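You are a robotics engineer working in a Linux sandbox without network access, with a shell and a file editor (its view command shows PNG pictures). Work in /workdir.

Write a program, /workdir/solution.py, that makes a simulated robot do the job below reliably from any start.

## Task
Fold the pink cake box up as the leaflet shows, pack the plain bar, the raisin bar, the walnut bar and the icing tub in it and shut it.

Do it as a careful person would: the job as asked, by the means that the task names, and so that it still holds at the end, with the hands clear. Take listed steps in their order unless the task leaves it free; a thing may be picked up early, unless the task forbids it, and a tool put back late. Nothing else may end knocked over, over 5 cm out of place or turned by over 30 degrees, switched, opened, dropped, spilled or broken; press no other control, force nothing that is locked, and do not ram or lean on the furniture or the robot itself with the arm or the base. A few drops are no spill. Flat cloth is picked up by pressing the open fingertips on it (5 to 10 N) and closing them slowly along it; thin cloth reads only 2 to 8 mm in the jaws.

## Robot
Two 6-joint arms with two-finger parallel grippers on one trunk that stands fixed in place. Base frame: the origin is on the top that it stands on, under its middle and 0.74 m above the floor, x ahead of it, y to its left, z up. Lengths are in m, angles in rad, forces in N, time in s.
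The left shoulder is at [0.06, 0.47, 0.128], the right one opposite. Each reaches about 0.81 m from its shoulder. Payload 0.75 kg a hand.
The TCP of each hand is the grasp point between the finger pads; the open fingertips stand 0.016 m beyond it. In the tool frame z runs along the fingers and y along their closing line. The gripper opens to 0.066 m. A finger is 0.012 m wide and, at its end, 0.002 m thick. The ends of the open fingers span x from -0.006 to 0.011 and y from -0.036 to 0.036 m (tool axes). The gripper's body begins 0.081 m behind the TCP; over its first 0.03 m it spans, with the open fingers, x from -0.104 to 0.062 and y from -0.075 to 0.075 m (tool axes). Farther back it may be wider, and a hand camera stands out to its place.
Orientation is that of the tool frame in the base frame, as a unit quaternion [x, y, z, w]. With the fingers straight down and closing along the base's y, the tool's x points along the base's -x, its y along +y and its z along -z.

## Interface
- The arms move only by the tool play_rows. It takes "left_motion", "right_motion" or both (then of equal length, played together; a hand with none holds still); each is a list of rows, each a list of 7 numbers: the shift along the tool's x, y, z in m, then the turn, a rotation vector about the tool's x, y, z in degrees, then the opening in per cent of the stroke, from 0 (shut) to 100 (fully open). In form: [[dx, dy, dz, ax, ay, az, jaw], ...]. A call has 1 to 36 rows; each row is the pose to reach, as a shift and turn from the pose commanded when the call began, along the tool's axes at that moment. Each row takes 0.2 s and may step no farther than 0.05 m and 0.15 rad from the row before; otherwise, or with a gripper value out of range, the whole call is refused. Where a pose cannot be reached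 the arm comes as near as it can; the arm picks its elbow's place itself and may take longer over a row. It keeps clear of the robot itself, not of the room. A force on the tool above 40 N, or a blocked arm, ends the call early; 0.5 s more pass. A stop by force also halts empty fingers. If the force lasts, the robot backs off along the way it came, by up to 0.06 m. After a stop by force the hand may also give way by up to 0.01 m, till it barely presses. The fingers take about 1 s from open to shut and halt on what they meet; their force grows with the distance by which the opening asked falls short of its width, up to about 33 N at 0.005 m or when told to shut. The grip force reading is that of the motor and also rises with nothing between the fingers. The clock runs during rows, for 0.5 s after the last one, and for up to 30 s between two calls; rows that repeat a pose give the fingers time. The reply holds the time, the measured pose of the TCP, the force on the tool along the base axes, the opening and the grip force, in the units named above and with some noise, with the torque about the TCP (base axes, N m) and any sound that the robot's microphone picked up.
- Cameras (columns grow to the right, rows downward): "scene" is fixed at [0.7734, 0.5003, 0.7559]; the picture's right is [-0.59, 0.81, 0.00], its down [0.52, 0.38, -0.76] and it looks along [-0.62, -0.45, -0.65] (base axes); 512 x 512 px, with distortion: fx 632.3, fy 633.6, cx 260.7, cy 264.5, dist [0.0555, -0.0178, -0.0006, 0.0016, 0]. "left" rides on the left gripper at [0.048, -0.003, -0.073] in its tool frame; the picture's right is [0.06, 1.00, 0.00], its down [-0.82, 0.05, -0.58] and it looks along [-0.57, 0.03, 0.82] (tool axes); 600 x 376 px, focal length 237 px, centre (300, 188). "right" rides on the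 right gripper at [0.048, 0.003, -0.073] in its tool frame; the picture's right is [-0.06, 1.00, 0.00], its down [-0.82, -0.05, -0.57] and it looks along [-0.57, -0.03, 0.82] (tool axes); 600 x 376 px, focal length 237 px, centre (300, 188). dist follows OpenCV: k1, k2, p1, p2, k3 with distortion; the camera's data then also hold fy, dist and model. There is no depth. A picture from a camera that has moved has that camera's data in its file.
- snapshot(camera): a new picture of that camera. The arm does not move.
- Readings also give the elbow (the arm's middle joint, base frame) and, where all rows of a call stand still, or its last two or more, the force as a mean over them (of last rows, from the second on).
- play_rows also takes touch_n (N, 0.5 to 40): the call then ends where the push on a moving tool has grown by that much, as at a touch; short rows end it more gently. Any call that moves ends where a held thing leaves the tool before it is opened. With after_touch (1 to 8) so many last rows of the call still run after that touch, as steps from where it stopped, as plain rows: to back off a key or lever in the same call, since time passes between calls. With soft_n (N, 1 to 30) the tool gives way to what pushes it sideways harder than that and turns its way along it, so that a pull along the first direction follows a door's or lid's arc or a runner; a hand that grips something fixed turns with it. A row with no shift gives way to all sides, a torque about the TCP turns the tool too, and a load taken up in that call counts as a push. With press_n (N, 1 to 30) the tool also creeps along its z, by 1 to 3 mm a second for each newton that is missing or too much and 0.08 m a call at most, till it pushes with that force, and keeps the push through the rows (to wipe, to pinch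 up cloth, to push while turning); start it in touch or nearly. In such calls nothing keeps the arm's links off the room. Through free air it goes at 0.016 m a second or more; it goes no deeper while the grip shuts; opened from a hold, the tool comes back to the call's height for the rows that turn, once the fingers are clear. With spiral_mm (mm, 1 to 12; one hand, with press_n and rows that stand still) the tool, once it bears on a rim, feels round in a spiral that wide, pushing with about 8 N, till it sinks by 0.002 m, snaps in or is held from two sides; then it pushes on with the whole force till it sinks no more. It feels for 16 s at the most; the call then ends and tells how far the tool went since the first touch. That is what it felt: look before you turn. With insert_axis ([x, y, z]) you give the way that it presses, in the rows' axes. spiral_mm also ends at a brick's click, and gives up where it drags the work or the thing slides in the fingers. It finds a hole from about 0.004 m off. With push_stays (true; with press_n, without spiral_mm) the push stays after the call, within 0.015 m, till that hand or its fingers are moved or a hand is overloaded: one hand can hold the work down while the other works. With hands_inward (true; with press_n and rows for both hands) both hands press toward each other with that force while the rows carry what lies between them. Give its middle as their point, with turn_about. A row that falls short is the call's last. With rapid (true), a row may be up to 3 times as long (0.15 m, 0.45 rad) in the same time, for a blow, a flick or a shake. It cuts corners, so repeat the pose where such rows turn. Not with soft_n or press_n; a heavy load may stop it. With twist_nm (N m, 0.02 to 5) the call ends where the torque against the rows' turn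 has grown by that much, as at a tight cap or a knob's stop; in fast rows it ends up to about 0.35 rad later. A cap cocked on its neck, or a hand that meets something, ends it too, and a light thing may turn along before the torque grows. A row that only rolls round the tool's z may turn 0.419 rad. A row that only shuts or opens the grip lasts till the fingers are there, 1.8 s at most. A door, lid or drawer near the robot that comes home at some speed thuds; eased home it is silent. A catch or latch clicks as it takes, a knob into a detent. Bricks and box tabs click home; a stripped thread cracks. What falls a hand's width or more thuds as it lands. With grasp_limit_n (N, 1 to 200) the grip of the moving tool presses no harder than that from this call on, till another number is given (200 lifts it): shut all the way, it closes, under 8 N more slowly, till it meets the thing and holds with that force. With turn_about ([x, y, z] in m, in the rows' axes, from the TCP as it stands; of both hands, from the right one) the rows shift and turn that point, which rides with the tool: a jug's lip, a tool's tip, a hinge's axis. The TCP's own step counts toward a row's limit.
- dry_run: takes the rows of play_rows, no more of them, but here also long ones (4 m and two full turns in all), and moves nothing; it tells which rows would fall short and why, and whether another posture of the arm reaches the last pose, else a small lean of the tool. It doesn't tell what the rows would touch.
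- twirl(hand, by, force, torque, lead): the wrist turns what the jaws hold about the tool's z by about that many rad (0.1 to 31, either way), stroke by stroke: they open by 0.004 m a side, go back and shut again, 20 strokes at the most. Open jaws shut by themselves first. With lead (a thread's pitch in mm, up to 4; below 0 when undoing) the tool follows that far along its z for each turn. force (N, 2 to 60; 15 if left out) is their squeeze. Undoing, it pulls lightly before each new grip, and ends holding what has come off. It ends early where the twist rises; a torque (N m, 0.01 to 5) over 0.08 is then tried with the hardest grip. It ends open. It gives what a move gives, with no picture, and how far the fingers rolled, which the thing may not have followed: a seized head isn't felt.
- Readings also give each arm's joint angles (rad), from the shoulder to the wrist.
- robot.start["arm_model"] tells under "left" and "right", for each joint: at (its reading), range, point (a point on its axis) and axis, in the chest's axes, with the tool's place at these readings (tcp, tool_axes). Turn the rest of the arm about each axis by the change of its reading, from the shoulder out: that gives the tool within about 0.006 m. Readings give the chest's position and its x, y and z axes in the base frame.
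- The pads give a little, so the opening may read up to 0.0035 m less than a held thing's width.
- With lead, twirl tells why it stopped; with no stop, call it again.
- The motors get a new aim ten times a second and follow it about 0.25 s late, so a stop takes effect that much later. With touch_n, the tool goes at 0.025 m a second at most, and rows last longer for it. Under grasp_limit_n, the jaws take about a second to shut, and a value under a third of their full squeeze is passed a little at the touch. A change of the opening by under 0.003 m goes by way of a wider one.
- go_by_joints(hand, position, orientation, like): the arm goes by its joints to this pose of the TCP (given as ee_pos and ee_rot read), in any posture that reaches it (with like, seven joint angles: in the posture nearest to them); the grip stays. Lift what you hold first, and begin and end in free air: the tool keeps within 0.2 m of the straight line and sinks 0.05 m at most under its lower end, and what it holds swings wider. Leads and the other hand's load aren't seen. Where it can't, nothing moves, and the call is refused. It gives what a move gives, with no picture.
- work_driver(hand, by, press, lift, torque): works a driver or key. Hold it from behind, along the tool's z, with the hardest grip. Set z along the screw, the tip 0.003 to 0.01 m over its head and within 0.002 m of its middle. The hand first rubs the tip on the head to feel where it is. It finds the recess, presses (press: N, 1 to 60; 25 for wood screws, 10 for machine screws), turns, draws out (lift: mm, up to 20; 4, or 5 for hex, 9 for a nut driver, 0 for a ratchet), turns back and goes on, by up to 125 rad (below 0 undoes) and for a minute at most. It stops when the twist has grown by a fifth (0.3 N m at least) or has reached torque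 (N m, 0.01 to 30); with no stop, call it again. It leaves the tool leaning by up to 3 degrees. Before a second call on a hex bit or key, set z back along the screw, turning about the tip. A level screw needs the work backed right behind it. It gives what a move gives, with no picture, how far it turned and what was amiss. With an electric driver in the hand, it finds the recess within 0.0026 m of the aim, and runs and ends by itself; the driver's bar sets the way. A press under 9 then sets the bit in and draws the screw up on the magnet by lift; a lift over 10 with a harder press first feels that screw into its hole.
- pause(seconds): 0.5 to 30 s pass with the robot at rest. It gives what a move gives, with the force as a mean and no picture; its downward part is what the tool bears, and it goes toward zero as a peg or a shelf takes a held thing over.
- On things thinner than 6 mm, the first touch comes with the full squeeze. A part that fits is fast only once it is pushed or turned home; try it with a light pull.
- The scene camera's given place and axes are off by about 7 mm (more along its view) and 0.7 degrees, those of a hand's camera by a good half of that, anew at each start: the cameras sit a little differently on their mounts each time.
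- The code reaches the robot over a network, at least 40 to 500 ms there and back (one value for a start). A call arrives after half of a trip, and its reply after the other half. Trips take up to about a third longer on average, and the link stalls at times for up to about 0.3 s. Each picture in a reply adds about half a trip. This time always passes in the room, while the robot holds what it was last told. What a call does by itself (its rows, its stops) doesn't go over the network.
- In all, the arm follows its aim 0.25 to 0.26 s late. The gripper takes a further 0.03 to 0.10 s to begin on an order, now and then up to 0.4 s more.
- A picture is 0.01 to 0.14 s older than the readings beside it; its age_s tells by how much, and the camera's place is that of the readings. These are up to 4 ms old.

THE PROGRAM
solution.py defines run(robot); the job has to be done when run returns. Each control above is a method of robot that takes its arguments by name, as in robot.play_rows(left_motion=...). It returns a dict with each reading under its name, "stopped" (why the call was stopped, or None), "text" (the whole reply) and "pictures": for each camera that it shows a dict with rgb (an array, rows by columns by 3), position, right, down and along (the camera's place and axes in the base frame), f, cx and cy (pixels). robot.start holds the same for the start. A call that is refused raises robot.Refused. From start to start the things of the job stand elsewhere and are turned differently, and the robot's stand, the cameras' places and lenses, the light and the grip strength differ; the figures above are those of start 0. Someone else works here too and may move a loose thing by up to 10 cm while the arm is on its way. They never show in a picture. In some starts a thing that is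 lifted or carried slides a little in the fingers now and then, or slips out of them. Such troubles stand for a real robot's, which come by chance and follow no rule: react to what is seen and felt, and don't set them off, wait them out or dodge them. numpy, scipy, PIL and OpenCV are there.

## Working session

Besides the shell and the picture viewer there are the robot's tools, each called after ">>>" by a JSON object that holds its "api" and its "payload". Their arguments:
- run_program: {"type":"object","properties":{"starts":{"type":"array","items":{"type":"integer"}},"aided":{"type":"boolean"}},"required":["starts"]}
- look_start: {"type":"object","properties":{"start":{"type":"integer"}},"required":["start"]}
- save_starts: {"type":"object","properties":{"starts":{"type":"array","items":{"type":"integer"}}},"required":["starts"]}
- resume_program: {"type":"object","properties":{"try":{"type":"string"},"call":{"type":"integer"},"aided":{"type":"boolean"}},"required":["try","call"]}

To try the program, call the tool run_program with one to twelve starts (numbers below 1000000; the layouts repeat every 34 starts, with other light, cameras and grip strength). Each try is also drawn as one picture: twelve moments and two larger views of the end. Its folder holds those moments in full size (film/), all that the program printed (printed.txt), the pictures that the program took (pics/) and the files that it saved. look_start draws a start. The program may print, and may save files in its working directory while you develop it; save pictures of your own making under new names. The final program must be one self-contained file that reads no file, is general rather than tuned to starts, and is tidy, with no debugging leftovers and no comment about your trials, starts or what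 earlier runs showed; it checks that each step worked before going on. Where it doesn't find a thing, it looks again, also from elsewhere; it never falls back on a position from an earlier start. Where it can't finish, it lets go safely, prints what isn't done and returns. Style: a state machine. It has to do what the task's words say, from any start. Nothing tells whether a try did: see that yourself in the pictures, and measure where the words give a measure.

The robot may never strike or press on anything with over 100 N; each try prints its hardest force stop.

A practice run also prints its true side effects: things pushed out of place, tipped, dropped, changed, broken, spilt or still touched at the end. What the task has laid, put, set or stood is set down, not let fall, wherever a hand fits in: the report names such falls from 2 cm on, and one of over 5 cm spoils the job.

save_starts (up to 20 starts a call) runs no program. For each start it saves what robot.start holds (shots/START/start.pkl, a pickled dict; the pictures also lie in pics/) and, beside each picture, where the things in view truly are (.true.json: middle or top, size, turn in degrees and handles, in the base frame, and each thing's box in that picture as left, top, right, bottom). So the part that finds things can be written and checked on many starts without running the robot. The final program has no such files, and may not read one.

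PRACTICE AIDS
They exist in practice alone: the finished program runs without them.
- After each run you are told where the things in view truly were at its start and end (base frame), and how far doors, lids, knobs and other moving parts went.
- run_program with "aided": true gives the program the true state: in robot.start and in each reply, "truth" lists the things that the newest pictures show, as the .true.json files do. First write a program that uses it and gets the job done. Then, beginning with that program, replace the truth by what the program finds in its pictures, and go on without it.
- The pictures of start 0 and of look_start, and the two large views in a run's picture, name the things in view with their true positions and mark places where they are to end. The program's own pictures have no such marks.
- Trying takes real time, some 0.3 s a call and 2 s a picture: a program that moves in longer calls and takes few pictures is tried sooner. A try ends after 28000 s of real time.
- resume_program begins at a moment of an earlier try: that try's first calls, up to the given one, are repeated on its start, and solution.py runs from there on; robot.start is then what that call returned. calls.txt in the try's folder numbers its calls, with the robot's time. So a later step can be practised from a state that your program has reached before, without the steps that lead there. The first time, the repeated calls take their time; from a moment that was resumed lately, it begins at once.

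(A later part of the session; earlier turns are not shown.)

View /workdir/v/packed.png

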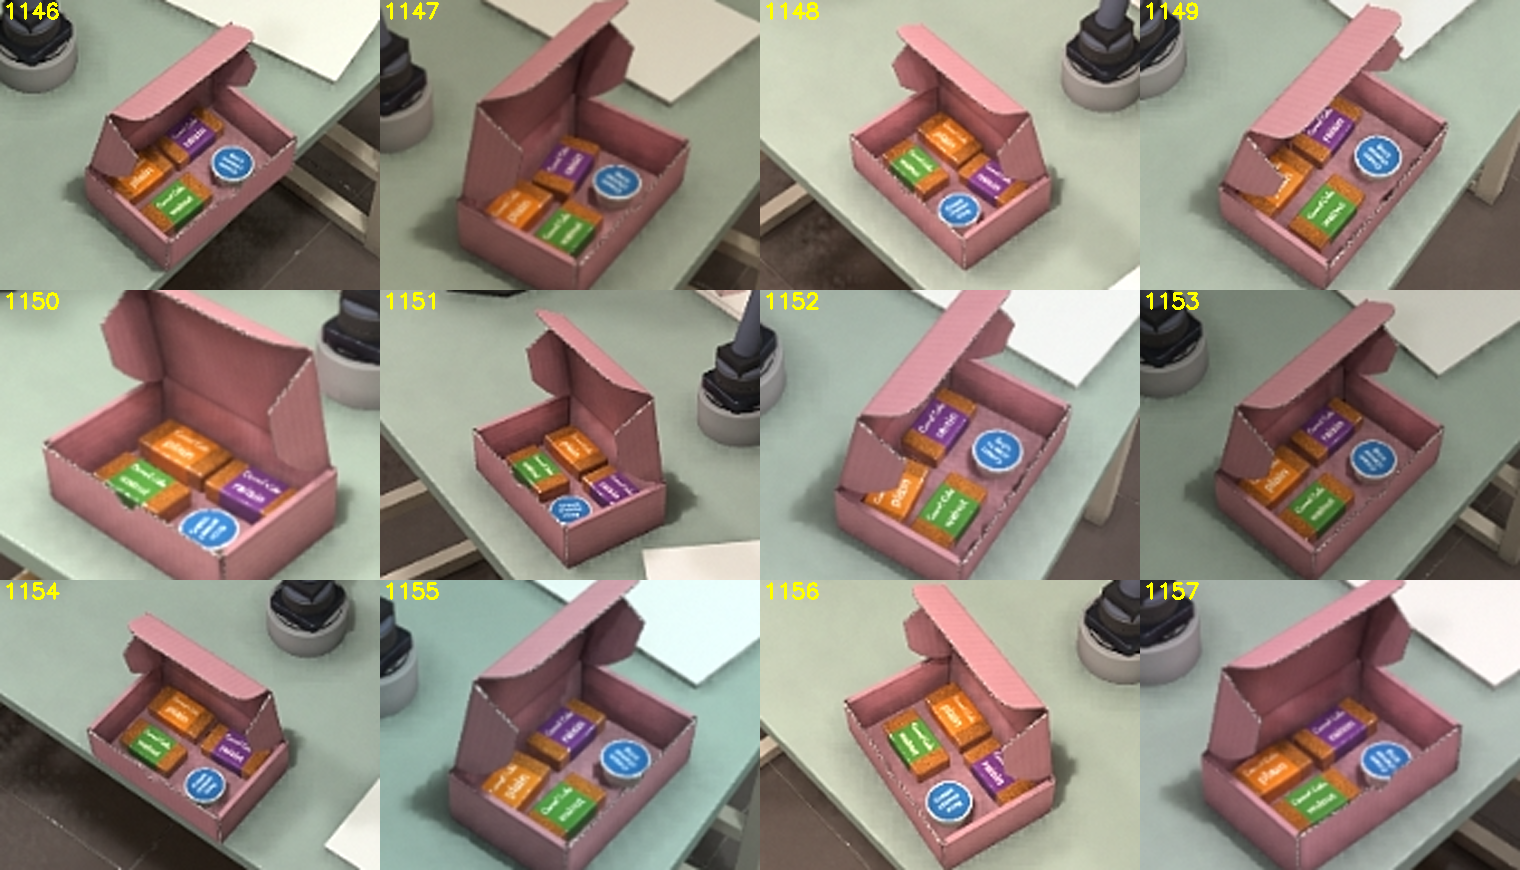

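View /workdir/v/shut_a.png

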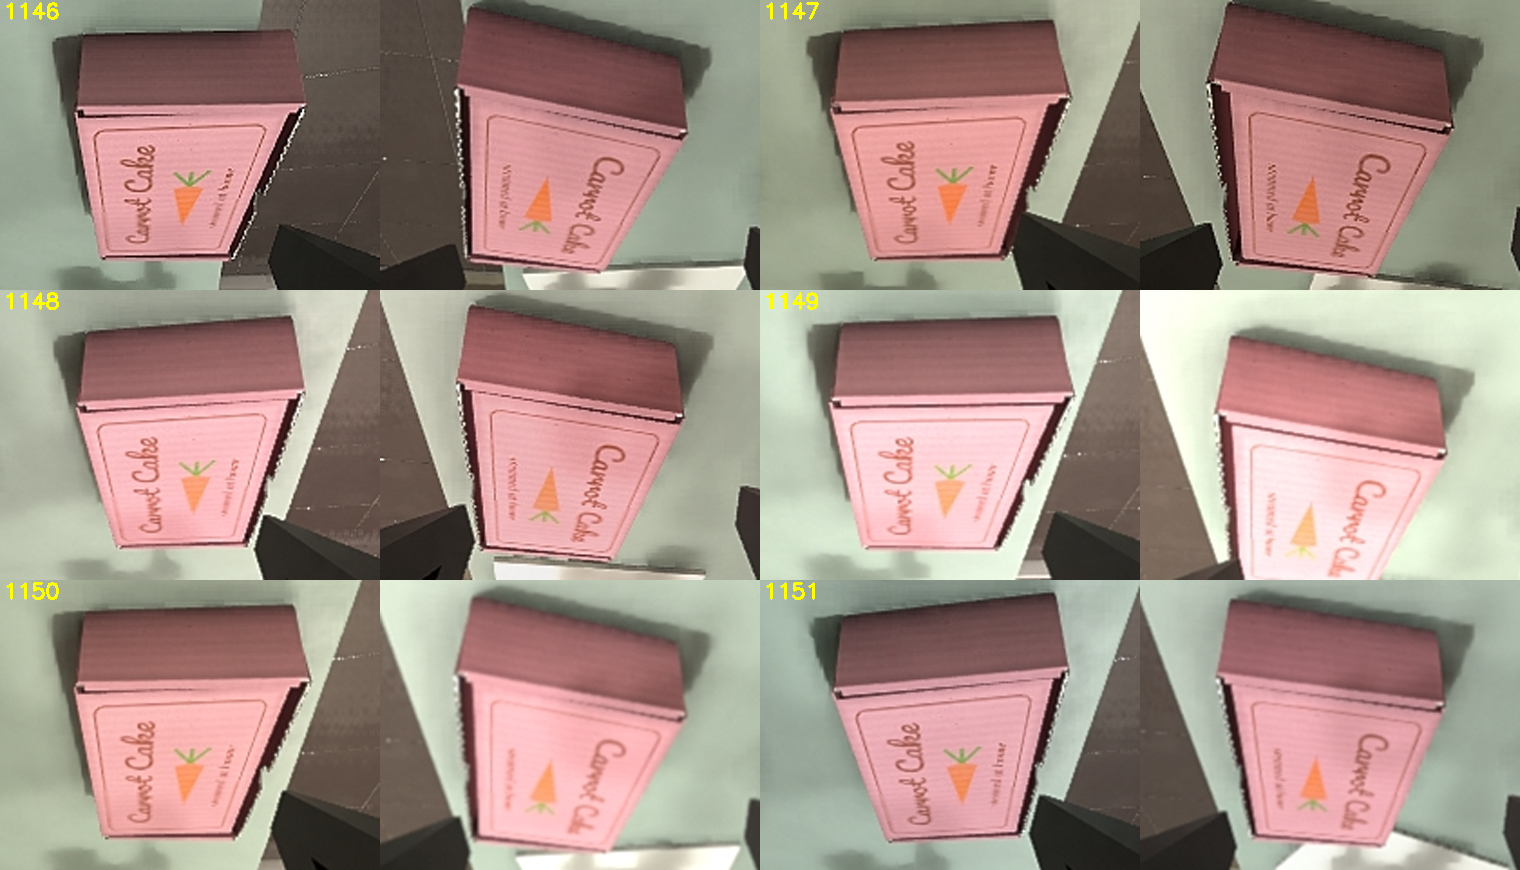

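View /workdir/v/shut_b.png

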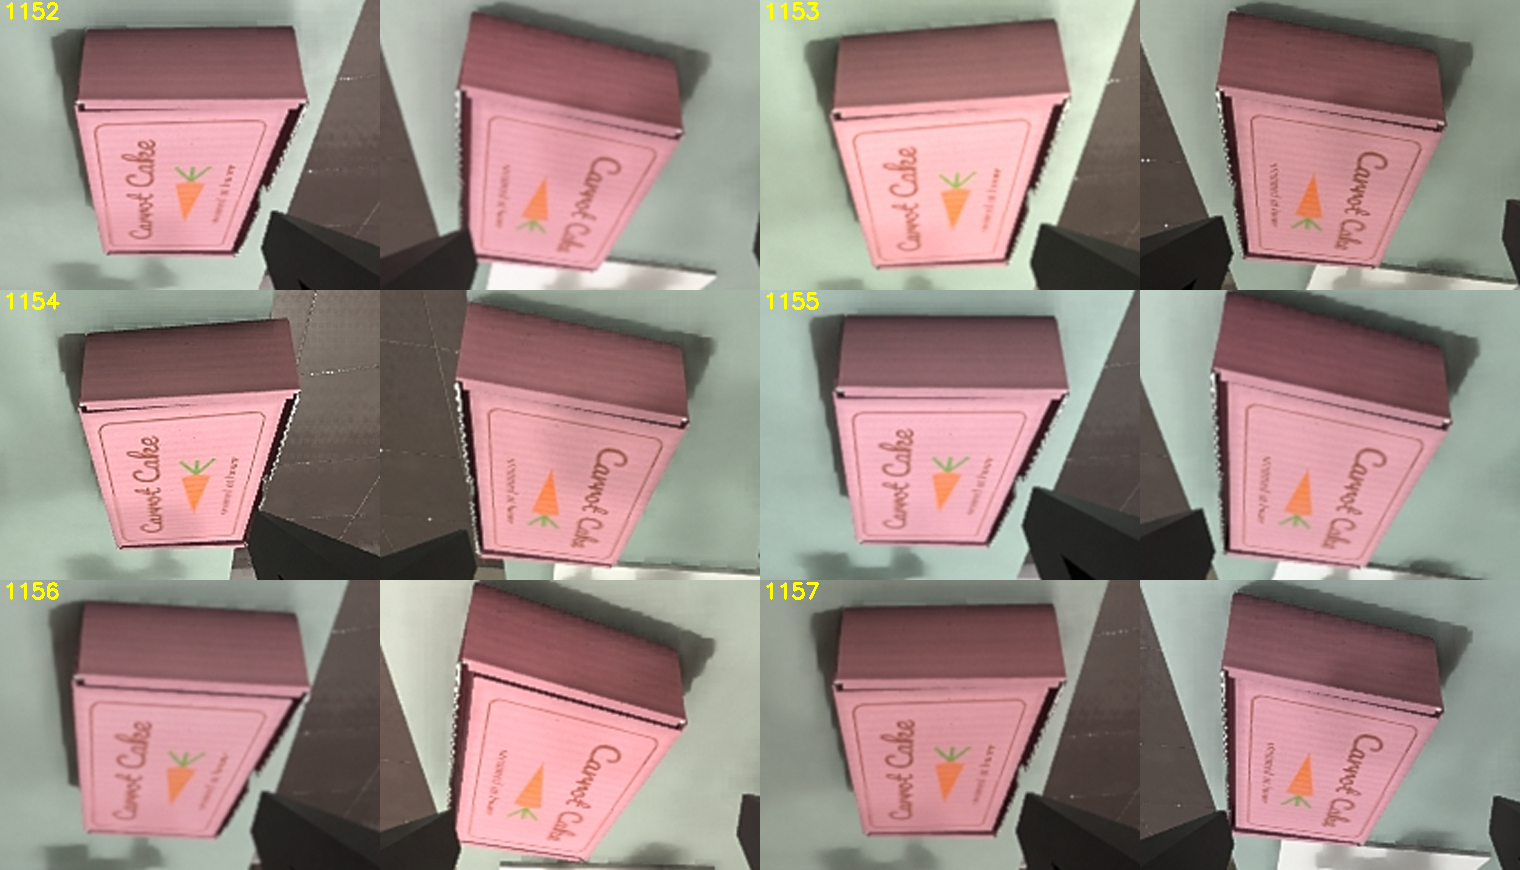

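```bash
cd /workdir; cmp solution.py dev/solution_059.py && echo same
```

```text
same
```

>>> {"api": "run_program", "payload": {"starts": [1158,1159,1160,1161,1162,1163,1164,1165,1166,1167]}}

```text
start 1158: the program ran to its end; ended at 1263 s after 546 calls; force stops 0; side effects: none; picture: runs/061_start1158/film.png
truly, at the start (base frame, m): pink cake box middle [0.237, -0.065, 0.001], turned 86.0 degrees; plain bar middle [0.228, 0.25, 0.02], turned 87.0 degrees; pink cake box inside top [0.233, -0.064, 0.002], turned 86.0 degrees; raisin bar middle [0.158, 0.269, 0.02], turned 79.0 degrees; walnut bar middle [0.085, 0.265, 0.02], turned 88.0 degrees; icing tub middle [0.017, 0.277, 0.021], turned 84.0 degrees; pink cake box left inner wall middle [0.223, -0.25, 0.001], turned to 0.0 degrees (shut 90.0, open 0.0); pink cake box left front ear middle [0.316, -0.191, 0.001], turned to -0.0 degrees (shut 90.0, open 0.0); pink cake box left wall top middle [0.226, -0.219, 0.001], turned to 0.0 degrees (shut 90.0, open 0.0); pink cake box left outer wall middle [0.228, -0.189, 0.001], turned to 0.0 degrees (shut 90.0, open 0.0); small cutting board middle [0.124, 0.266, 0.005], turned 84.0 degrees; pink cake box right inner wall middle [0.252, 0.121, 0.001], turned to 0.0 degrees (shut 90.0, open 0.0); pink cake box left back ear middle [0.14, -0.178, 0.001], turned to 0.0 degrees (shut 90.0, open 0.0); pink cake box right wall top middle [0.249, 0.09, 0.001], turned to 0.0 degrees (shut 90.0, open 0.0)
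truly, at the end (base frame, m): 
truly, parts that move: pink cake box left inner wall turns from 90 (shut) to 0 (open) degrees: 0 at the start, 0 to 104.8 on the way, 90.7 at the end; pink cake box left front ear turns from 90 (shut) to 0 (open) degrees: -0 at the start, -19.8 to 155.9 on the way, 89.5 at the end; pink cake box left wall top turns from 90 (shut) to 0 (open) degrees: 0 at the start, -0.4 to 102.6 on the way, 88.6 at the end; pink cake box left outer wall turns from 90 (shut) to 0 (open) degrees: 0 at the start, -0.4 to 90.5 on the way, 89.5 at the end; pink cake box right inner wall turns from 90 (shut) to 0 (open) degrees: 0 at the start, 0 to 106.4 on the way, 90.7 at the end; pink cake box left back ear turns from 90 (shut) to 0 (open) degrees: 0 at the start, -48.5 to 149.7 on the way, 89.5 at the end; pink cake box right wall top turns from 90 (shut) to 0 (open) degrees: 0 at the start, 0 to 102.2 on the way, 88.6 at the end; pink cake box front wall turns from 90 (shut) to 0 (open) degrees: 0 at the start, -0.7 to 146.2 on the way, 87 at the end
The box is folded, packed and shut.

start 1159: the program ran to its end; ended at 1330 s after 648 calls; force stops 0; side effects: none; picture: runs/061_start1159/film.png
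truly, at the start (base frame, m): pink cake box middle [0.204, -0.044, 0.001], turned 71.0 degrees; plain bar middle [0.258, 0.271, 0.02], turned 85.0 degrees; pink cake box inside top [0.2, -0.043, 0.002], turned 71.0 degrees; raisin bar middle [0.188, 0.294, 0.02], turned 77.0 degrees; walnut bar middle [0.115, 0.292, 0.02], turned 86.0 degrees; icing tub middle [0.048, 0.307, 0.021], turned 82.0 degrees; small cutting board middle [0.155, 0.292, 0.005], turned 82.0 degrees; pink cake box left front ear middle [0.248, -0.187, 0.001], turned to -0.0 degrees (shut 90.0, open 0.0); pink cake box left inner wall middle [0.144, -0.22, 0.001], turned to 0.0 degrees (shut 90.0, open 0.0); pink cake box right inner wall middle [0.264, 0.131, 0.001], turned to 0.0 degrees (shut 90.0, open 0.0); pink cake box left wall top middle [0.154, -0.191, 0.001], turned to 0.0 degrees (shut 90.0, open 0.0); pink cake box left outer wall middle [0.164, -0.162, 0.001], turned to 0.0 degrees (shut 90.0, open 0.0); pink cake box right wall top middle [0.255, 0.102, 0.001], turned to 0.0 degrees (shut 90.0, open 0.0)
truly, at the end (base frame, m): small cutting board middle [0.155, 0.292, 0.005], turned 82.0 degrees
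truly, parts that move: pink cake box left front ear turns from 90 (shut) to 0 (open) degrees: -0 at the start, -27.4 to 157.7 on the way, 89.5 at the end; pink cake box left inner wall turns from 90 (shut) to 0 (open) degrees: 0 at the start, 0 to 106.4 on the way, 89.9 at the end; pink cake box right inner wall turns from 90 (shut) to 0 (open) degrees: 0 at the start, 0 to 105.2 on the way, 90.8 at the end; pink cake box left wall top turns from 90 (shut) to 0 (open) degrees: 0 at the start, -0.8 to 103.1 on the way, 89.4 at the end; pink cake box left outer wall turns from 90 (shut) to 0 (open) degrees: 0 at the start, -0.2 to 90.4 on the way, 89.5 at the end; pink cake box right wall top turns from 90 (shut) to 0 (open) degrees: 0 at the start, 0 to 101.1 on the way, 88.4 at the end; pink cake box front wall turns from 90 (shut) to 0 (open) degrees: 0 at the start, -0.9 to 148.8 on the way, 87.6 at the end; pink cake box left back ear turns from 90 (shut) to 0 (open) degrees: 0 at the start, -51.4 to 156 on the way, 89.5 at the end
Trying to fold the right ears: the left hand does not get to its place
Trying to pack the raisin bar: the raisin bar has gone from its place
Trying to crease the tuck: the left hand does not get to its place
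The box is folded, packed and shut.

start 1160: the program ran to its end; ended at 1321 s after 545 calls; force stops 0; side effects: none; picture: runs/061_start1160/film.png
truly, at the start (base frame, m): pink cake box middle [0.184, -0.081, 0.001], turned 71.0 degrees; plain bar middle [0.242, 0.265, 0.02], turned 99.0 degrees; pink cake box inside top [0.18, -0.08, 0.002], turned 71.0 degrees; raisin bar middle [0.169, 0.269, 0.02], turned 91.0 degrees; walnut bar middle [0.099, 0.249, 0.02], turned 100.0 degrees; icing tub middle [0.03, 0.246, 0.021], turned 96.0 degrees; pink cake box right front ear middle [0.306, 0.005, 0.001], turned to -0.0 degrees (shut 90.0, open 0.0); pink cake box right outer wall middle [0.223, 0.037, 0.001], turned to 0.0 degrees (shut 90.0, open 0.0); pink cake box right wall top middle [0.233, 0.066, 0.001], turned to 0.0 degrees (shut 90.0, open 0.0); pink cake box right inner wall middle [0.243, 0.095, 0.001], turned to 0.0 degrees (shut 90.0, open 0.0); pink cake box front wall middle [0.268, -0.11, 0.001], turned to 0.0 degrees (shut 90.0, open 0.0); pink cake box right back ear middle [0.139, 0.061, 0.001], turned to 0.0 degrees (shut 90.0, open 0.0); pink cake box back wall middle [0.099, -0.053, 0.001], turned to -0.0 degrees (shut 90.0, open 0.0); pink cake box left front ear middle [0.229, -0.224, 0.001], turned to -0.0 degrees (shut 90.0, open 0.0); pink cake box right lid wing middle [0.048, 0.079, 0.001], turned to 0.0 degrees (shut 90.0, open 0.0); pink cake box left outer wall middle [0.144, -0.199, 0.001], turned to 0.0 degrees (shut 90.0, open 0.0)
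truly, at the end (base frame, m): 
truly, parts that move: pink cake box right front ear turns from 90 (shut) to 0 (open) degrees: -0 at the start, -27.7 to 154.8 on the way, 89.5 at the end; pink cake box right outer wall turns from 90 (shut) to 0 (open) degrees: 0 at the start, -0.2 to 90.4 on the way, 89.5 at the end; pink cake box right wall top turns from 90 (shut) to 0 (open) degrees: 0 at the start, 0 to 103.9 on the way, 88.8 at the end; pink cake box right inner wall turns from 90 (shut) to 0 (open) degrees: 0 at the start, -0.1 to 106.7 on the way, 90.5 at the end; pink cake box front wall turns from 90 (shut) to 0 (open) degrees: 0 at the start, -0.7 to 150.1 on the way, 88.4 at the end; pink cake box right back ear turns from 90 (shut) to 0 (open) degrees: 0 at the start, -59.2 to 148 on the way, 89.5 at the end; pink cake box back wall turns from 90 (shut) to 0 (open) degrees: -0 at the start, -1 to 157.5 on the way, 87.2 at the end; pink cake box left front ear turns from 90 (shut) to 0 (open) degrees: -0 at the start, -27.7 to 154 on the way, 89.5 at the end
The box is folded, packed and shut.

start 1161: the program ran to its end; ended at 1167 s after 560 calls; force stops 0; side effects: none; picture: runs/061_start1161/film.png
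truly, at the start (base frame, m): pink cake box middle [0.189, -0.084, 0.001], turned 108.0 degrees; plain bar middle [0.208, 0.3, 0.02], turned 93.0 degrees; pink cake box inside top [0.185, -0.086, 0.002], turned 108.0 degrees; raisin bar middle [0.136, 0.312, 0.02], turned 85.0 degrees; walnut bar middle [0.064, 0.3, 0.02], turned 94.0 degrees; icing tub middle [-0.005, 0.306, 0.021], turned 90.0 degrees; pink cake box left inner wall middle [0.246, -0.261, 0.001], turned to 0.0 degrees (shut 90.0, open 0.0); pink cake box left wall top middle [0.237, -0.232, 0.001], turned to 0.0 degrees (shut 90.0, open 0.0); small cutting board middle [0.103, 0.305, 0.005], turned 90.0 degrees; pink cake box left front ear middle [0.31, -0.172, 0.001], turned to -0.0 degrees (shut 90.0, open 0.0); pink cake box left outer wall middle [0.227, -0.203, 0.001], turned to 0.0 degrees (shut 90.0, open 0.0); pink cake box left back ear middle [0.142, -0.226, 0.001], turned to 0.0 degrees (shut 90.0, open 0.0)
truly, at the end (base frame, m): small cutting board middle [0.103, 0.305, 0.005], turned 90.0 degrees
truly, parts that move: pink cake box left inner wall turns from 90 (shut) to 0 (open) degrees: 0 at the start, 0 to 105.7 on the way, 91.5 at the end; pink cake box left wall top turns from 90 (shut) to 0 (open) degrees: 0 at the start, 0 to 103.5 on the way, 87.8 at the end; pink cake box left front ear turns from 90 (shut) to 0 (open) degrees: -0 at the start, -27.7 to 155 on the way, 89.5 at the end; pink cake box left outer wall turns from 90 (shut) to 0 (open) degrees: 0 at the start, -0.2 to 90.5 on the way, 89.5 at the end; pink cake box left back ear turns from 90 (shut) to 0 (open) degrees: 0 at the start, -48.5 to 151.3 on the way, 89.5 at the end; pink cake box back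 wall turns from 90 (shut) to 0 (open) degrees: -0 at the start, -1 to 156.6 on the way, 86.7 at the end; pink cake box front wall turns from 90 (shut) to 0 (open) degrees: 0 at the start, -1 to 150 on the way, 88.4 at the end; pink cake box left lid wing turns from 90 (shut) to 0 (open) degrees: 0 at the start, -0.3 to 158 on the way, 91.9 at the end
The box is folded, packed and shut.

start 1162: the program ran to its end; ended at 1290 s after 526 calls; force stops 0; side effects: none; picture: runs/061_start1162/film.png
truly, at the start (base frame, m): pink cake box middle [0.185, -0.14, 0.001], turned 107.0 degrees; plain bar middle [0.232, 0.295, 0.02], turned 94.0 degrees; pink cake box inside top [0.181, -0.141, 0.002], turned 107.0 degrees; raisin bar middle [0.16, 0.305, 0.02], turned 86.0 degrees; walnut bar middle [0.088, 0.292, 0.02], turned 95.0 degrees; icing tub middle [0.019, 0.295, 0.021], turned 91.0 degrees; pink cake box left inner wall middle [0.239, -0.318, 0.001], turned to 0.0 degrees (shut 90.0, open 0.0); small cutting board middle [0.127, 0.298, 0.005], turned 91.0 degrees; pink cake box left wall top middle [0.23, -0.289, 0.001], turned to 0.0 degrees (shut 90.0, open 0.0); pink cake box left front ear middle [0.304, -0.23, 0.001], turned to -0.0 degrees (shut 90.0, open 0.0); pink cake box left outer wall middle [0.221, -0.259, 0.001], turned to 0.0 degrees (shut 90.0, open 0.0); pink cake box left back ear middle [0.136, -0.281, 0.001], turned to 0.0 degrees (shut 90.0, open 0.0); pink cake box front wall middle [0.27, -0.114, 0.001], turned to 0.0 degrees (shut 90.0, open 0.0); pink cake box left lid wing middle [0.045, -0.297, 0.001], turned to 0.0 degrees (shut 90.0, open 0.0)
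truly, at the end (base frame, m): 
truly, parts that move: pink cake box left inner wall turns from 90 (shut) to 0 (open) degrees: 0 at the start, -0.1 to 105.3 on the way, 91.4 at the end; pink cake box left wall top turns from 90 (shut) to 0 (open) degrees: 0 at the start, 0 to 103.6 on the way, 87.8 at the end; pink cake box left front ear turns from 90 (shut) to 0 (open) degrees: -0 at the start, -27.7 to 155.5 on the way, 89.5 at the end; pink cake box left outer wall turns from 90 (shut) to 0 (open) degrees: 0 at the start, -0.3 to 90.5 on the way, 89.5 at the end; pink cake box left back ear turns from 90 (shut) to 0 (open) degrees: 0 at the start, -47.5 to 152 on the way, 89.5 at the end; pink cake box front wall turns from 90 (shut) to 0 (open) degrees: 0 at the start, -0.8 to 150.1 on the way, 88.8 at the end; pink cake box left lid wing turns from 90 (shut) to 0 (open) degrees: 0 at the start, 0 to 158.2 on the way, 90.1 at the end; pink cake box back wall turns from 90 (shut) to 0 (open) degrees: -0 at the start, -1.1 to 156.9 on the way, 87.2 at the end
The box is folded, packed and shut.

start 1163: the program ran to its end; ended at 1335 s after 568 calls; force stops 0; side effects: none; picture: runs/061_start1163/film.png
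truly, at the start (base frame, m): pink cake box middle [0.229, -0.129, 0.001], turned 77.0 degrees; plain bar middle [0.249, 0.244, 0.02], turned 80.0 degrees; pink cake box inside top [0.225, -0.128, 0.002], turned 77.0 degrees; raisin bar middle [0.182, 0.272, 0.02], turned 72.0 degrees; walnut bar middle [0.109, 0.276, 0.02], turned 81.0 degrees; icing tub middle [0.043, 0.297, 0.021], turned 77.0 degrees; pink cake box left front ear middle [0.287, -0.266, 0.001], turned to -0.0 degrees (shut 90.0, open 0.0); pink cake box left inner wall middle [0.187, -0.309, 0.001], turned to 0.0 degrees (shut 90.0, open 0.0); pink cake box left wall top middle [0.194, -0.28, 0.001], turned to 0.0 degrees (shut 90.0, open 0.0); pink cake box left outer wall middle [0.201, -0.25, 0.001], turned to 0.0 degrees (shut 90.0, open 0.0); small cutting board middle [0.148, 0.272, 0.005], turned 77.0 degrees; pink cake box front wall middle [0.316, -0.149, 0.001], turned to 0.0 degrees (shut 90.0, open 0.0); pink cake box left back ear middle [0.116, -0.226, 0.001], turned to 0.0 degrees (shut 90.0, open 0.0)
truly, at the end (base frame, m): 
truly, parts that move: pink cake box left front ear turns from 90 (shut) to 0 (open) degrees: -0 at the start, -32.2 to 154 on the way, 89.5 at the end; pink cake box left inner wall turns from 90 (shut) to 0 (open) degrees: 0 at the start, 0 to 104.7 on the way, 88.1 at the end; pink cake box left wall top turns from 90 (shut) to 0 (open) degrees: 0 at the start, 0 to 103.9 on the way, 91.2 at the end; pink cake box left outer wall turns from 90 (shut) to 0 (open) degrees: 0 at the start, -0.2 to 90.5 on the way, 89.5 at the end; pink cake box front wall turns from 90 (shut) to 0 (open) degrees: 0 at the start, -0.9 to 151.1 on the way, 88.6 at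 the end; pink cake box left back ear turns from 90 (shut) to 0 (open) degrees: 0 at the start, -49.8 to 152.1 on the way, 89.5 at the end; pink cake box back wall turns from 90 (shut) to 0 (open) degrees: -0 at the start, -1.1 to 158.4 on the way, 86.8 at the end; pink cake box lid turns from 90 (shut) to 0 (open) degrees: 0 at the start, -87.1 to 94.8 on the way, 94.7 at the end
Trying to slide the tray to the things: the left hand does not get to its place
The box is folded, packed and shut.

start 1164: the program ran to its end; ended at 1239 s after 539 calls; force stops 0; side effects: none; picture: runs/061_start1164/film.png
truly, at the start (base frame, m): pink cake box middle [0.171, -0.114, 0.001], turned 82.0 degrees; plain bar middle [0.224, 0.305, 0.02], turned 109.0 degrees; pink cake box inside top [0.167, -0.114, 0.002], turned 82.0 degrees; raisin bar middle [0.151, 0.297, 0.02], turned 101.0 degrees; walnut bar middle [0.085, 0.266, 0.02], turned 110.0 degrees; pink cake box right front ear middle [0.275, -0.008, 0.001], turned to -0.0 degrees (shut 90.0, open 0.0); pink cake box right outer wall middle [0.189, 0.009, 0.001], turned to 0.0 degrees (shut 90.0, open 0.0); pink cake box right wall top middle [0.193, 0.039, 0.001], turned to 0.0 degrees (shut 90.0, open 0.0); pink cake box right inner wall middle [0.197, 0.07, 0.001], turned to 0.0 degrees (shut 90.0, open 0.0); pink cake box front wall middle [0.259, -0.127, 0.001], turned to 0.0 degrees (shut 90.0, open 0.0); pink cake box right back ear middle [0.101, 0.018, 0.001], turned to 0.0 degrees (shut 90.0, open 0.0); pink cake box back wall middle [0.082, -0.101, 0.001], turned to -0.0 degrees (shut 90.0, open 0.0); pink cake box left front ear middle [0.241, -0.246, 0.001], turned to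 -0.0 degrees (shut 90.0, open 0.0); pink cake box left outer wall middle [0.153, -0.237, 0.001], turned to 0.0 degrees (shut 90.0, open 0.0); pink cake box right lid wing middle [0.008, 0.019, 0.001], turned to 0.0 degrees (shut 90.0, open 0.0); pink cake box left wall top middle [0.149, -0.268, 0.001], turned to 0.0 degrees (shut 90.0, open 0.0)
truly, at the end (base frame, m): 
truly, parts that move: pink cake box right front ear turns from 90 (shut) to 0 (open) degrees: -0 at the start, -27.7 to 152.8 on the way, 89.5 at the end; pink cake box right outer wall turns from 90 (shut) to 0 (open) degrees: 0 at the start, -0.4 to 90.4 on the way, 89.5 at the end; pink cake box right wall top turns from 90 (shut) to 0 (open) degrees: 0 at the start, 0 to 103.5 on the way, 88.9 at the end; pink cake box right inner wall turns from 90 (shut) to 0 (open) degrees: 0 at the start, 0 to 106.4 on the way, 90.3 at the end; pink cake box front wall turns from 90 (shut) to 0 (open) degrees: 0 at the start, -0.8 to 150.2 on the way, 88.4 at the end; pink cake box right back ear turns from 90 (shut) to 0 (open) degrees: 0 at the start, -60.5 to 150.5 on the way, 89.5 at the end; pink cake box back wall turns from 90 (shut) to 0 (open) degrees: -0 at the start, -1.1 to 157.8 on the way, 86.9 at the end; pink cake box left front ear turns from 90 (shut) to 0 (open) degrees: -0 at the start, -27.7 to 157.8 on the way, 89.5 at the end
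The box is folded, packed and shut.

start 1165: the program ran to its end; ended at 1271 s after 582 calls; force stops 0; side effects: none; picture: runs/061_start1165/film.png
truly, at the start (base frame, m): pink cake box middle [0.242, -0.075, 0.001], turned 73.0 degrees; plain bar middle [0.269, 0.298, 0.02], turned 89.0 degrees; pink cake box inside top [0.238, -0.074, 0.002], turned 73.0 degrees; raisin bar middle [0.198, 0.315, 0.02], turned 81.0 degrees; walnut bar middle [0.125, 0.308, 0.02], turned 90.0 degrees; icing tub middle [0.057, 0.318, 0.021], turned 86.0 degrees; small cutting board middle [0.165, 0.31, 0.005], turned 86.0 degrees; pink cake box left front ear middle [0.29, -0.216, 0.001], turned to -0.0 degrees (shut 90.0, open 0.0); pink cake box left inner wall middle [0.187, -0.252, 0.001], turned to 0.0 degrees (shut 90.0, open 0.0); pink cake box left wall top middle [0.196, -0.223, 0.001], turned to 0.0 degrees (shut 90.0, open 0.0); pink cake box left outer wall middle [0.205, -0.194, 0.001], turned to 0.0 degrees (shut 90.0, open 0.0); pink cake box front wall middle [0.327, -0.101, 0.001], turned to 0.0 degrees (shut 90.0, open 0.0); pink cake box right inner wall middle [0.296, 0.102, 0.001], turned to 0.0 degrees (shut 90.0, open 0.0)
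truly, at the end (base frame, m): small cutting board middle [0.165, 0.31, 0.005], turned 86.0 degrees
truly, parts that move: pink cake box left front ear turns from 90 (shut) to 0 (open) degrees: -0 at the start, -27.7 to 153.3 on the way, 89.5 at the end; pink cake box left inner wall turns from 90 (shut) to 0 (open) degrees: 0 at the start, 0 to 105.4 on the way, 90.1 at the end; pink cake box left wall top turns from 90 (shut) to 0 (open) degrees: 0 at the start, -0.4 to 103.8 on the way, 89.2 at the end; pink cake box left outer wall turns from 90 (shut) to 0 (open) degrees: 0 at the start, -0.2 to 90.5 on the way, 89.5 at the end; pink cake box front wall turns from 90 (shut) to 0 (open) degrees: 0 at the start, -0.6 to 149.5 on the way, 88.2 at the end; pink cake box right inner wall turns from 90 (shut) to 0 (open) degrees: 0 at the start, 0 to 108 on the way, 87.9 at the end; pink cake box left back ear turns from 90 (shut) to 0 (open) degrees: 0 at the start, -53.5 to 149 on the way, 89.5 at the end; pink cake box back wall turns from 90 (shut) to 0 (open) degrees: -0 at the start, -1.1 to 157.8 on the way, 87.1 at the end
The box is folded, packed and shut.

start 1166: the program ran to its end; ended at 1425 s after 597 calls; force stops 2, the hardest at 40 N; side effects: none; picture: runs/061_start1166/film.png
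truly, at the start (base frame, m): pink cake box middle [0.156, -0.143, 0.001], turned 97.0 degrees; plain bar middle [0.21, 0.226, 0.02], turned 71.0 degrees; pink cake box inside top [0.152, -0.144, 0.002], turned 97.0 degrees; raisin bar middle [0.148, 0.264, 0.02], turned 63.0 degrees; walnut bar middle [0.076, 0.28, 0.02], turned 72.0 degrees; icing tub middle [0.014, 0.31, 0.021], turned 68.0 degrees; pink cake box left front ear middle [0.257, -0.252, 0.001], turned to -0.0 degrees (shut 90.0, open 0.0); pink cake box left inner wall middle [0.177, -0.327, 0.001], turned to 0.0 degrees (shut 90.0, open 0.0); pink cake box left wall top middle [0.174, -0.297, 0.001], turned to 0.0 degrees (shut 90.0, open 0.0); pink cake box left outer wall middle [0.17, -0.267, 0.001], turned to 0.0 degrees (shut 90.0, open 0.0); small cutting board middle [0.114, 0.27, 0.005], turned 68.0 degrees; pink cake box left back ear middle [0.082, -0.273, 0.001], turned to 0.0 degrees (shut 90.0, open 0.0); pink cake box front wall middle [0.244, -0.133, 0.001], turned to 0.0 degrees (shut 90.0, open 0.0)
truly, at the end (base frame, m): 
truly, parts that move: pink cake box left front ear turns from 90 (shut) to 0 (open) degrees: -0 at the start, -27.1 to 151.8 on the way, 89.5 at the end; pink cake box left inner wall turns from 90 (shut) to 0 (open) degrees: 0 at the start, 0 to 105.2 on the way, 89.5 at the end; pink cake box left wall top turns from 90 (shut) to 0 (open) degrees: 0 at the start, 0 to 103.6 on the way, 89.7 at the end; pink cake box left outer wall turns from 90 (shut) to 0 (open) degrees: 0 at the start, -0.1 to 90.4 on the way, 89.5 at the end; pink cake box left back ear turns from 90 (shut) to 0 (open) degrees: 0 at the start, -54.2 to 152.8 on the way, 89.5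 at the end; pink cake box front wall turns from 90 (shut) to 0 (open) degrees: 0 at the start, -0.5 to 148.8 on the way, 86.8 at the end; pink cake box back wall turns from 90 (shut) to 0 (open) degrees: -0 at the start, -1.1 to 158.5 on the way, 86.9 at the end; pink cake box right front ear turns from 90 (shut) to 0 (open) degrees: -0 at the start, -27.1 to 152.4 on the way, 89.5 at the end
Trying to line the box up for the ears: stopped in row 3 (left hand): the force on the tool passed its limit at 40 N (the readings are from after the stop) (hand on the other arm); the commanded pose is now the measured one
The box is folded, packed and shut.

start 1167: the program ran to its end; ended at 1394 s after 630 calls; force stops 0; side effects: none; picture: runs/061_start1167/film.png
truly, at the start (base frame, m): pink cake box middle [0.197, -0.043, 0.001], turned 105.0 degrees; plain bar middle [0.277, 0.281, 0.02], turned 89.0 degrees; pink cake box inside top [0.193, -0.044, 0.002], turned 105.0 degrees; raisin bar middle [0.206, 0.298, 0.02], turned 81.0 degrees; walnut bar middle [0.133, 0.291, 0.02], turned 90.0 degrees; icing tub middle [0.065, 0.301, 0.021], turned 86.0 degrees; pink cake box front wall middle [0.283, -0.02, 0.001], turned to 0.0 degrees (shut 90.0, open 0.0); pink cake box right front ear middle [0.251, 0.096, 0.001], turned to -0.0 degrees (shut 90.0, open 0.0); pink cake box right outer wall middle [0.165, 0.078, 0.001], turned to 0.0 degrees (shut 90.0, open 0.0); pink cake box left front ear middle [0.312, -0.137, 0.001], turned to -0.0 degrees (shut 90.0, open 0.0); pink cake box right wall top middle [0.157, 0.108, 0.001], turned to 0.0 degrees (shut 90.0, open 0.0); pink cake box left outer wall middle [0.228, -0.163, 0.001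], turned to 0.0 degrees (shut 90.0, open 0.0); pink cake box right inner wall middle [0.149, 0.137, 0.001], turned to 0.0 degrees (shut 90.0, open 0.0); pink cake box back wall middle [0.11, -0.065, 0.001], turned to -0.0 degrees (shut 90.0, open 0.0); pink cake box left wall top middle [0.236, -0.193, 0.001], turned to 0.0 degrees (shut 90.0, open 0.0); pink cake box right back ear middle [0.081, 0.052, 0.001], turned to 0.0 degrees (shut 90.0, open 0.0)
truly, at the end (base frame, m): small cutting board middle [0.172, 0.293, 0.005], turned 86.0 degrees
truly, parts that move: pink cake box front wall turns from 90 (shut) to 0 (open) degrees: 0 at the start, -0.9 to 145.3 on the way, 86.1 at the end; pink cake box right front ear turns from 90 (shut) to 0 (open) degrees: -0 at the start, -17.2 to 154 on the way, 89.5 at the end; pink cake box right outer wall turns from 90 (shut) to 0 (open) degrees: 0 at the start, -0.5 to 90.4 on the way, 89.5 at the end; pink cake box left front ear turns from 90 (shut) to 0 (open) degrees: -0 at the start, -17.2 to 152.5 on the way, 89.5 at the end; pink cake box right wall top turns from 90 (shut) to 0 (open) degrees: 0 at the start, -0.3 to 103.4 on the way, 89.5 at the end; pink cake box left outer wall turns from 90 (shut) to 0 (open) degrees: 0 at the start, -0.3 to 90.6 on the way, 89.5 at the end; pink cake box right inner wall turns from 90 (shut) to 0 (open) degrees: 0 at the start, 0 to 110.5 on the way, 89.8 at the end; pink cake box back wall turns from 90 (shut) to 0 (open) degrees: -0 at the start, -1.3 to 156.7 on the way, 86.9 at the end
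Trying to fold the back wall: the left hand does not get to its place
Trying to pack the raisin bar: the raisin bar has gone from its place
The box is folded, packed and shut.
```

```bash
cd /workdir; export OMP_NUM_THREADS=1; python dev/ends.py 061
```

```text
(no output)
```

```bash
cd /workdir; sed -n 1,54p src/p6_steps.py
```

```text
# ---------------------------------------------------------------- the steps

SLOTS = {"plain bar": (-20, -41), "raisin bar": (-20, 41), "walnut bar": (16, -36), "icing tub": (22, 42)}
SIDE_ROLL = ((10, 0), (25, 0), (40, 10), (48, 17), (55, 25), (62, 35), (68, 45), (72, 55), (76, 65), (78, 75), (80, 85),
             (83, 97), (85, 105))  # outer wall, and top and inner wall together


class Steps(Looks):
    """Each step is one attempt; it notes in self.bends the angles that it means to leave the creases at."""

    def __init__(self, robot):
        super().__init__(robot)
        self.bends = {}
        self.packed = {}  # the things in the box, in its frame

    def drag(self, goal):
        """Slide the blank to a place with a fingertip on each side wall."""
        start, arms = self.box.place, list(self.arms.values())
        way = goal - start

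        def free(side, x, y):
            ends = [Box(*end).at(x, y * side, 0) for end in (start, goal)]
            return all(end[0] < self.edge - 15 and np.hypot(*end[:2]) > 140
                       and np.hypot(end[0] - 60, end[1] - 470 * side) > 240 for end in ends)

        flat = self.box.angles["back"] < 20
        options = [(x, y) for y in range(142, 20, -12) for x in ((-6, 45, -45) if flat else (10, -6))]
        spots = {side: next((xy for xy in options if free(side, *xy)), (-6, 20)) for side in SIDES}

        def spot(side, place):
            return Box(*place).at(spots[side][0], spots[side][1] * side, 8)

        def attitude(side, place):
            return Box(*place).axes @ (facing(side, 0, 68) if flat else facing(side, 30, 62))

        for side in SIDES:
            self.enter(side, (spot(side, start), attitude(side, start), 0), (0, 25, 100))
            self.rig.pin(self.arms[side], 10)
        lead = {arm: arm.pose(arm.aim)[0] - spot(arm.side, start) for arm in arms}
        shares = np.linspace(0, 1, int(np.hypot(*way[:2]) / 5 + abs(way[2]) / 2) + 3)[1:]
        places = [start + way * vec(min(k / 0.7, 1), min(k / 0.7, 1), max(k - 0.2, 0) / 0.8) for k in shares]
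        self.rig.press({arm: arm.line([(spot(arm.side, place) + lead[arm], attitude(arm.side, place))
                                       for place in places], 50) for arm in arms}, 10)
        for _ in range(3):
            misses = {arm: (spot(arm.side, goal) - arm.pose()[0]) * (1, 1, 0) for arm in arms}
            if max(map(np.linalg.norm, misses.values())) < 3:
                break
            self.rig.press({arm: arm.line([(arm.pose(arm.aim)[0] + misses[arm],), (None,)], 4) for arm in arms}, 10)
        self.box = Box(*goal, self.box.angles)
        for side in SIDES:
            self.release(side)
```

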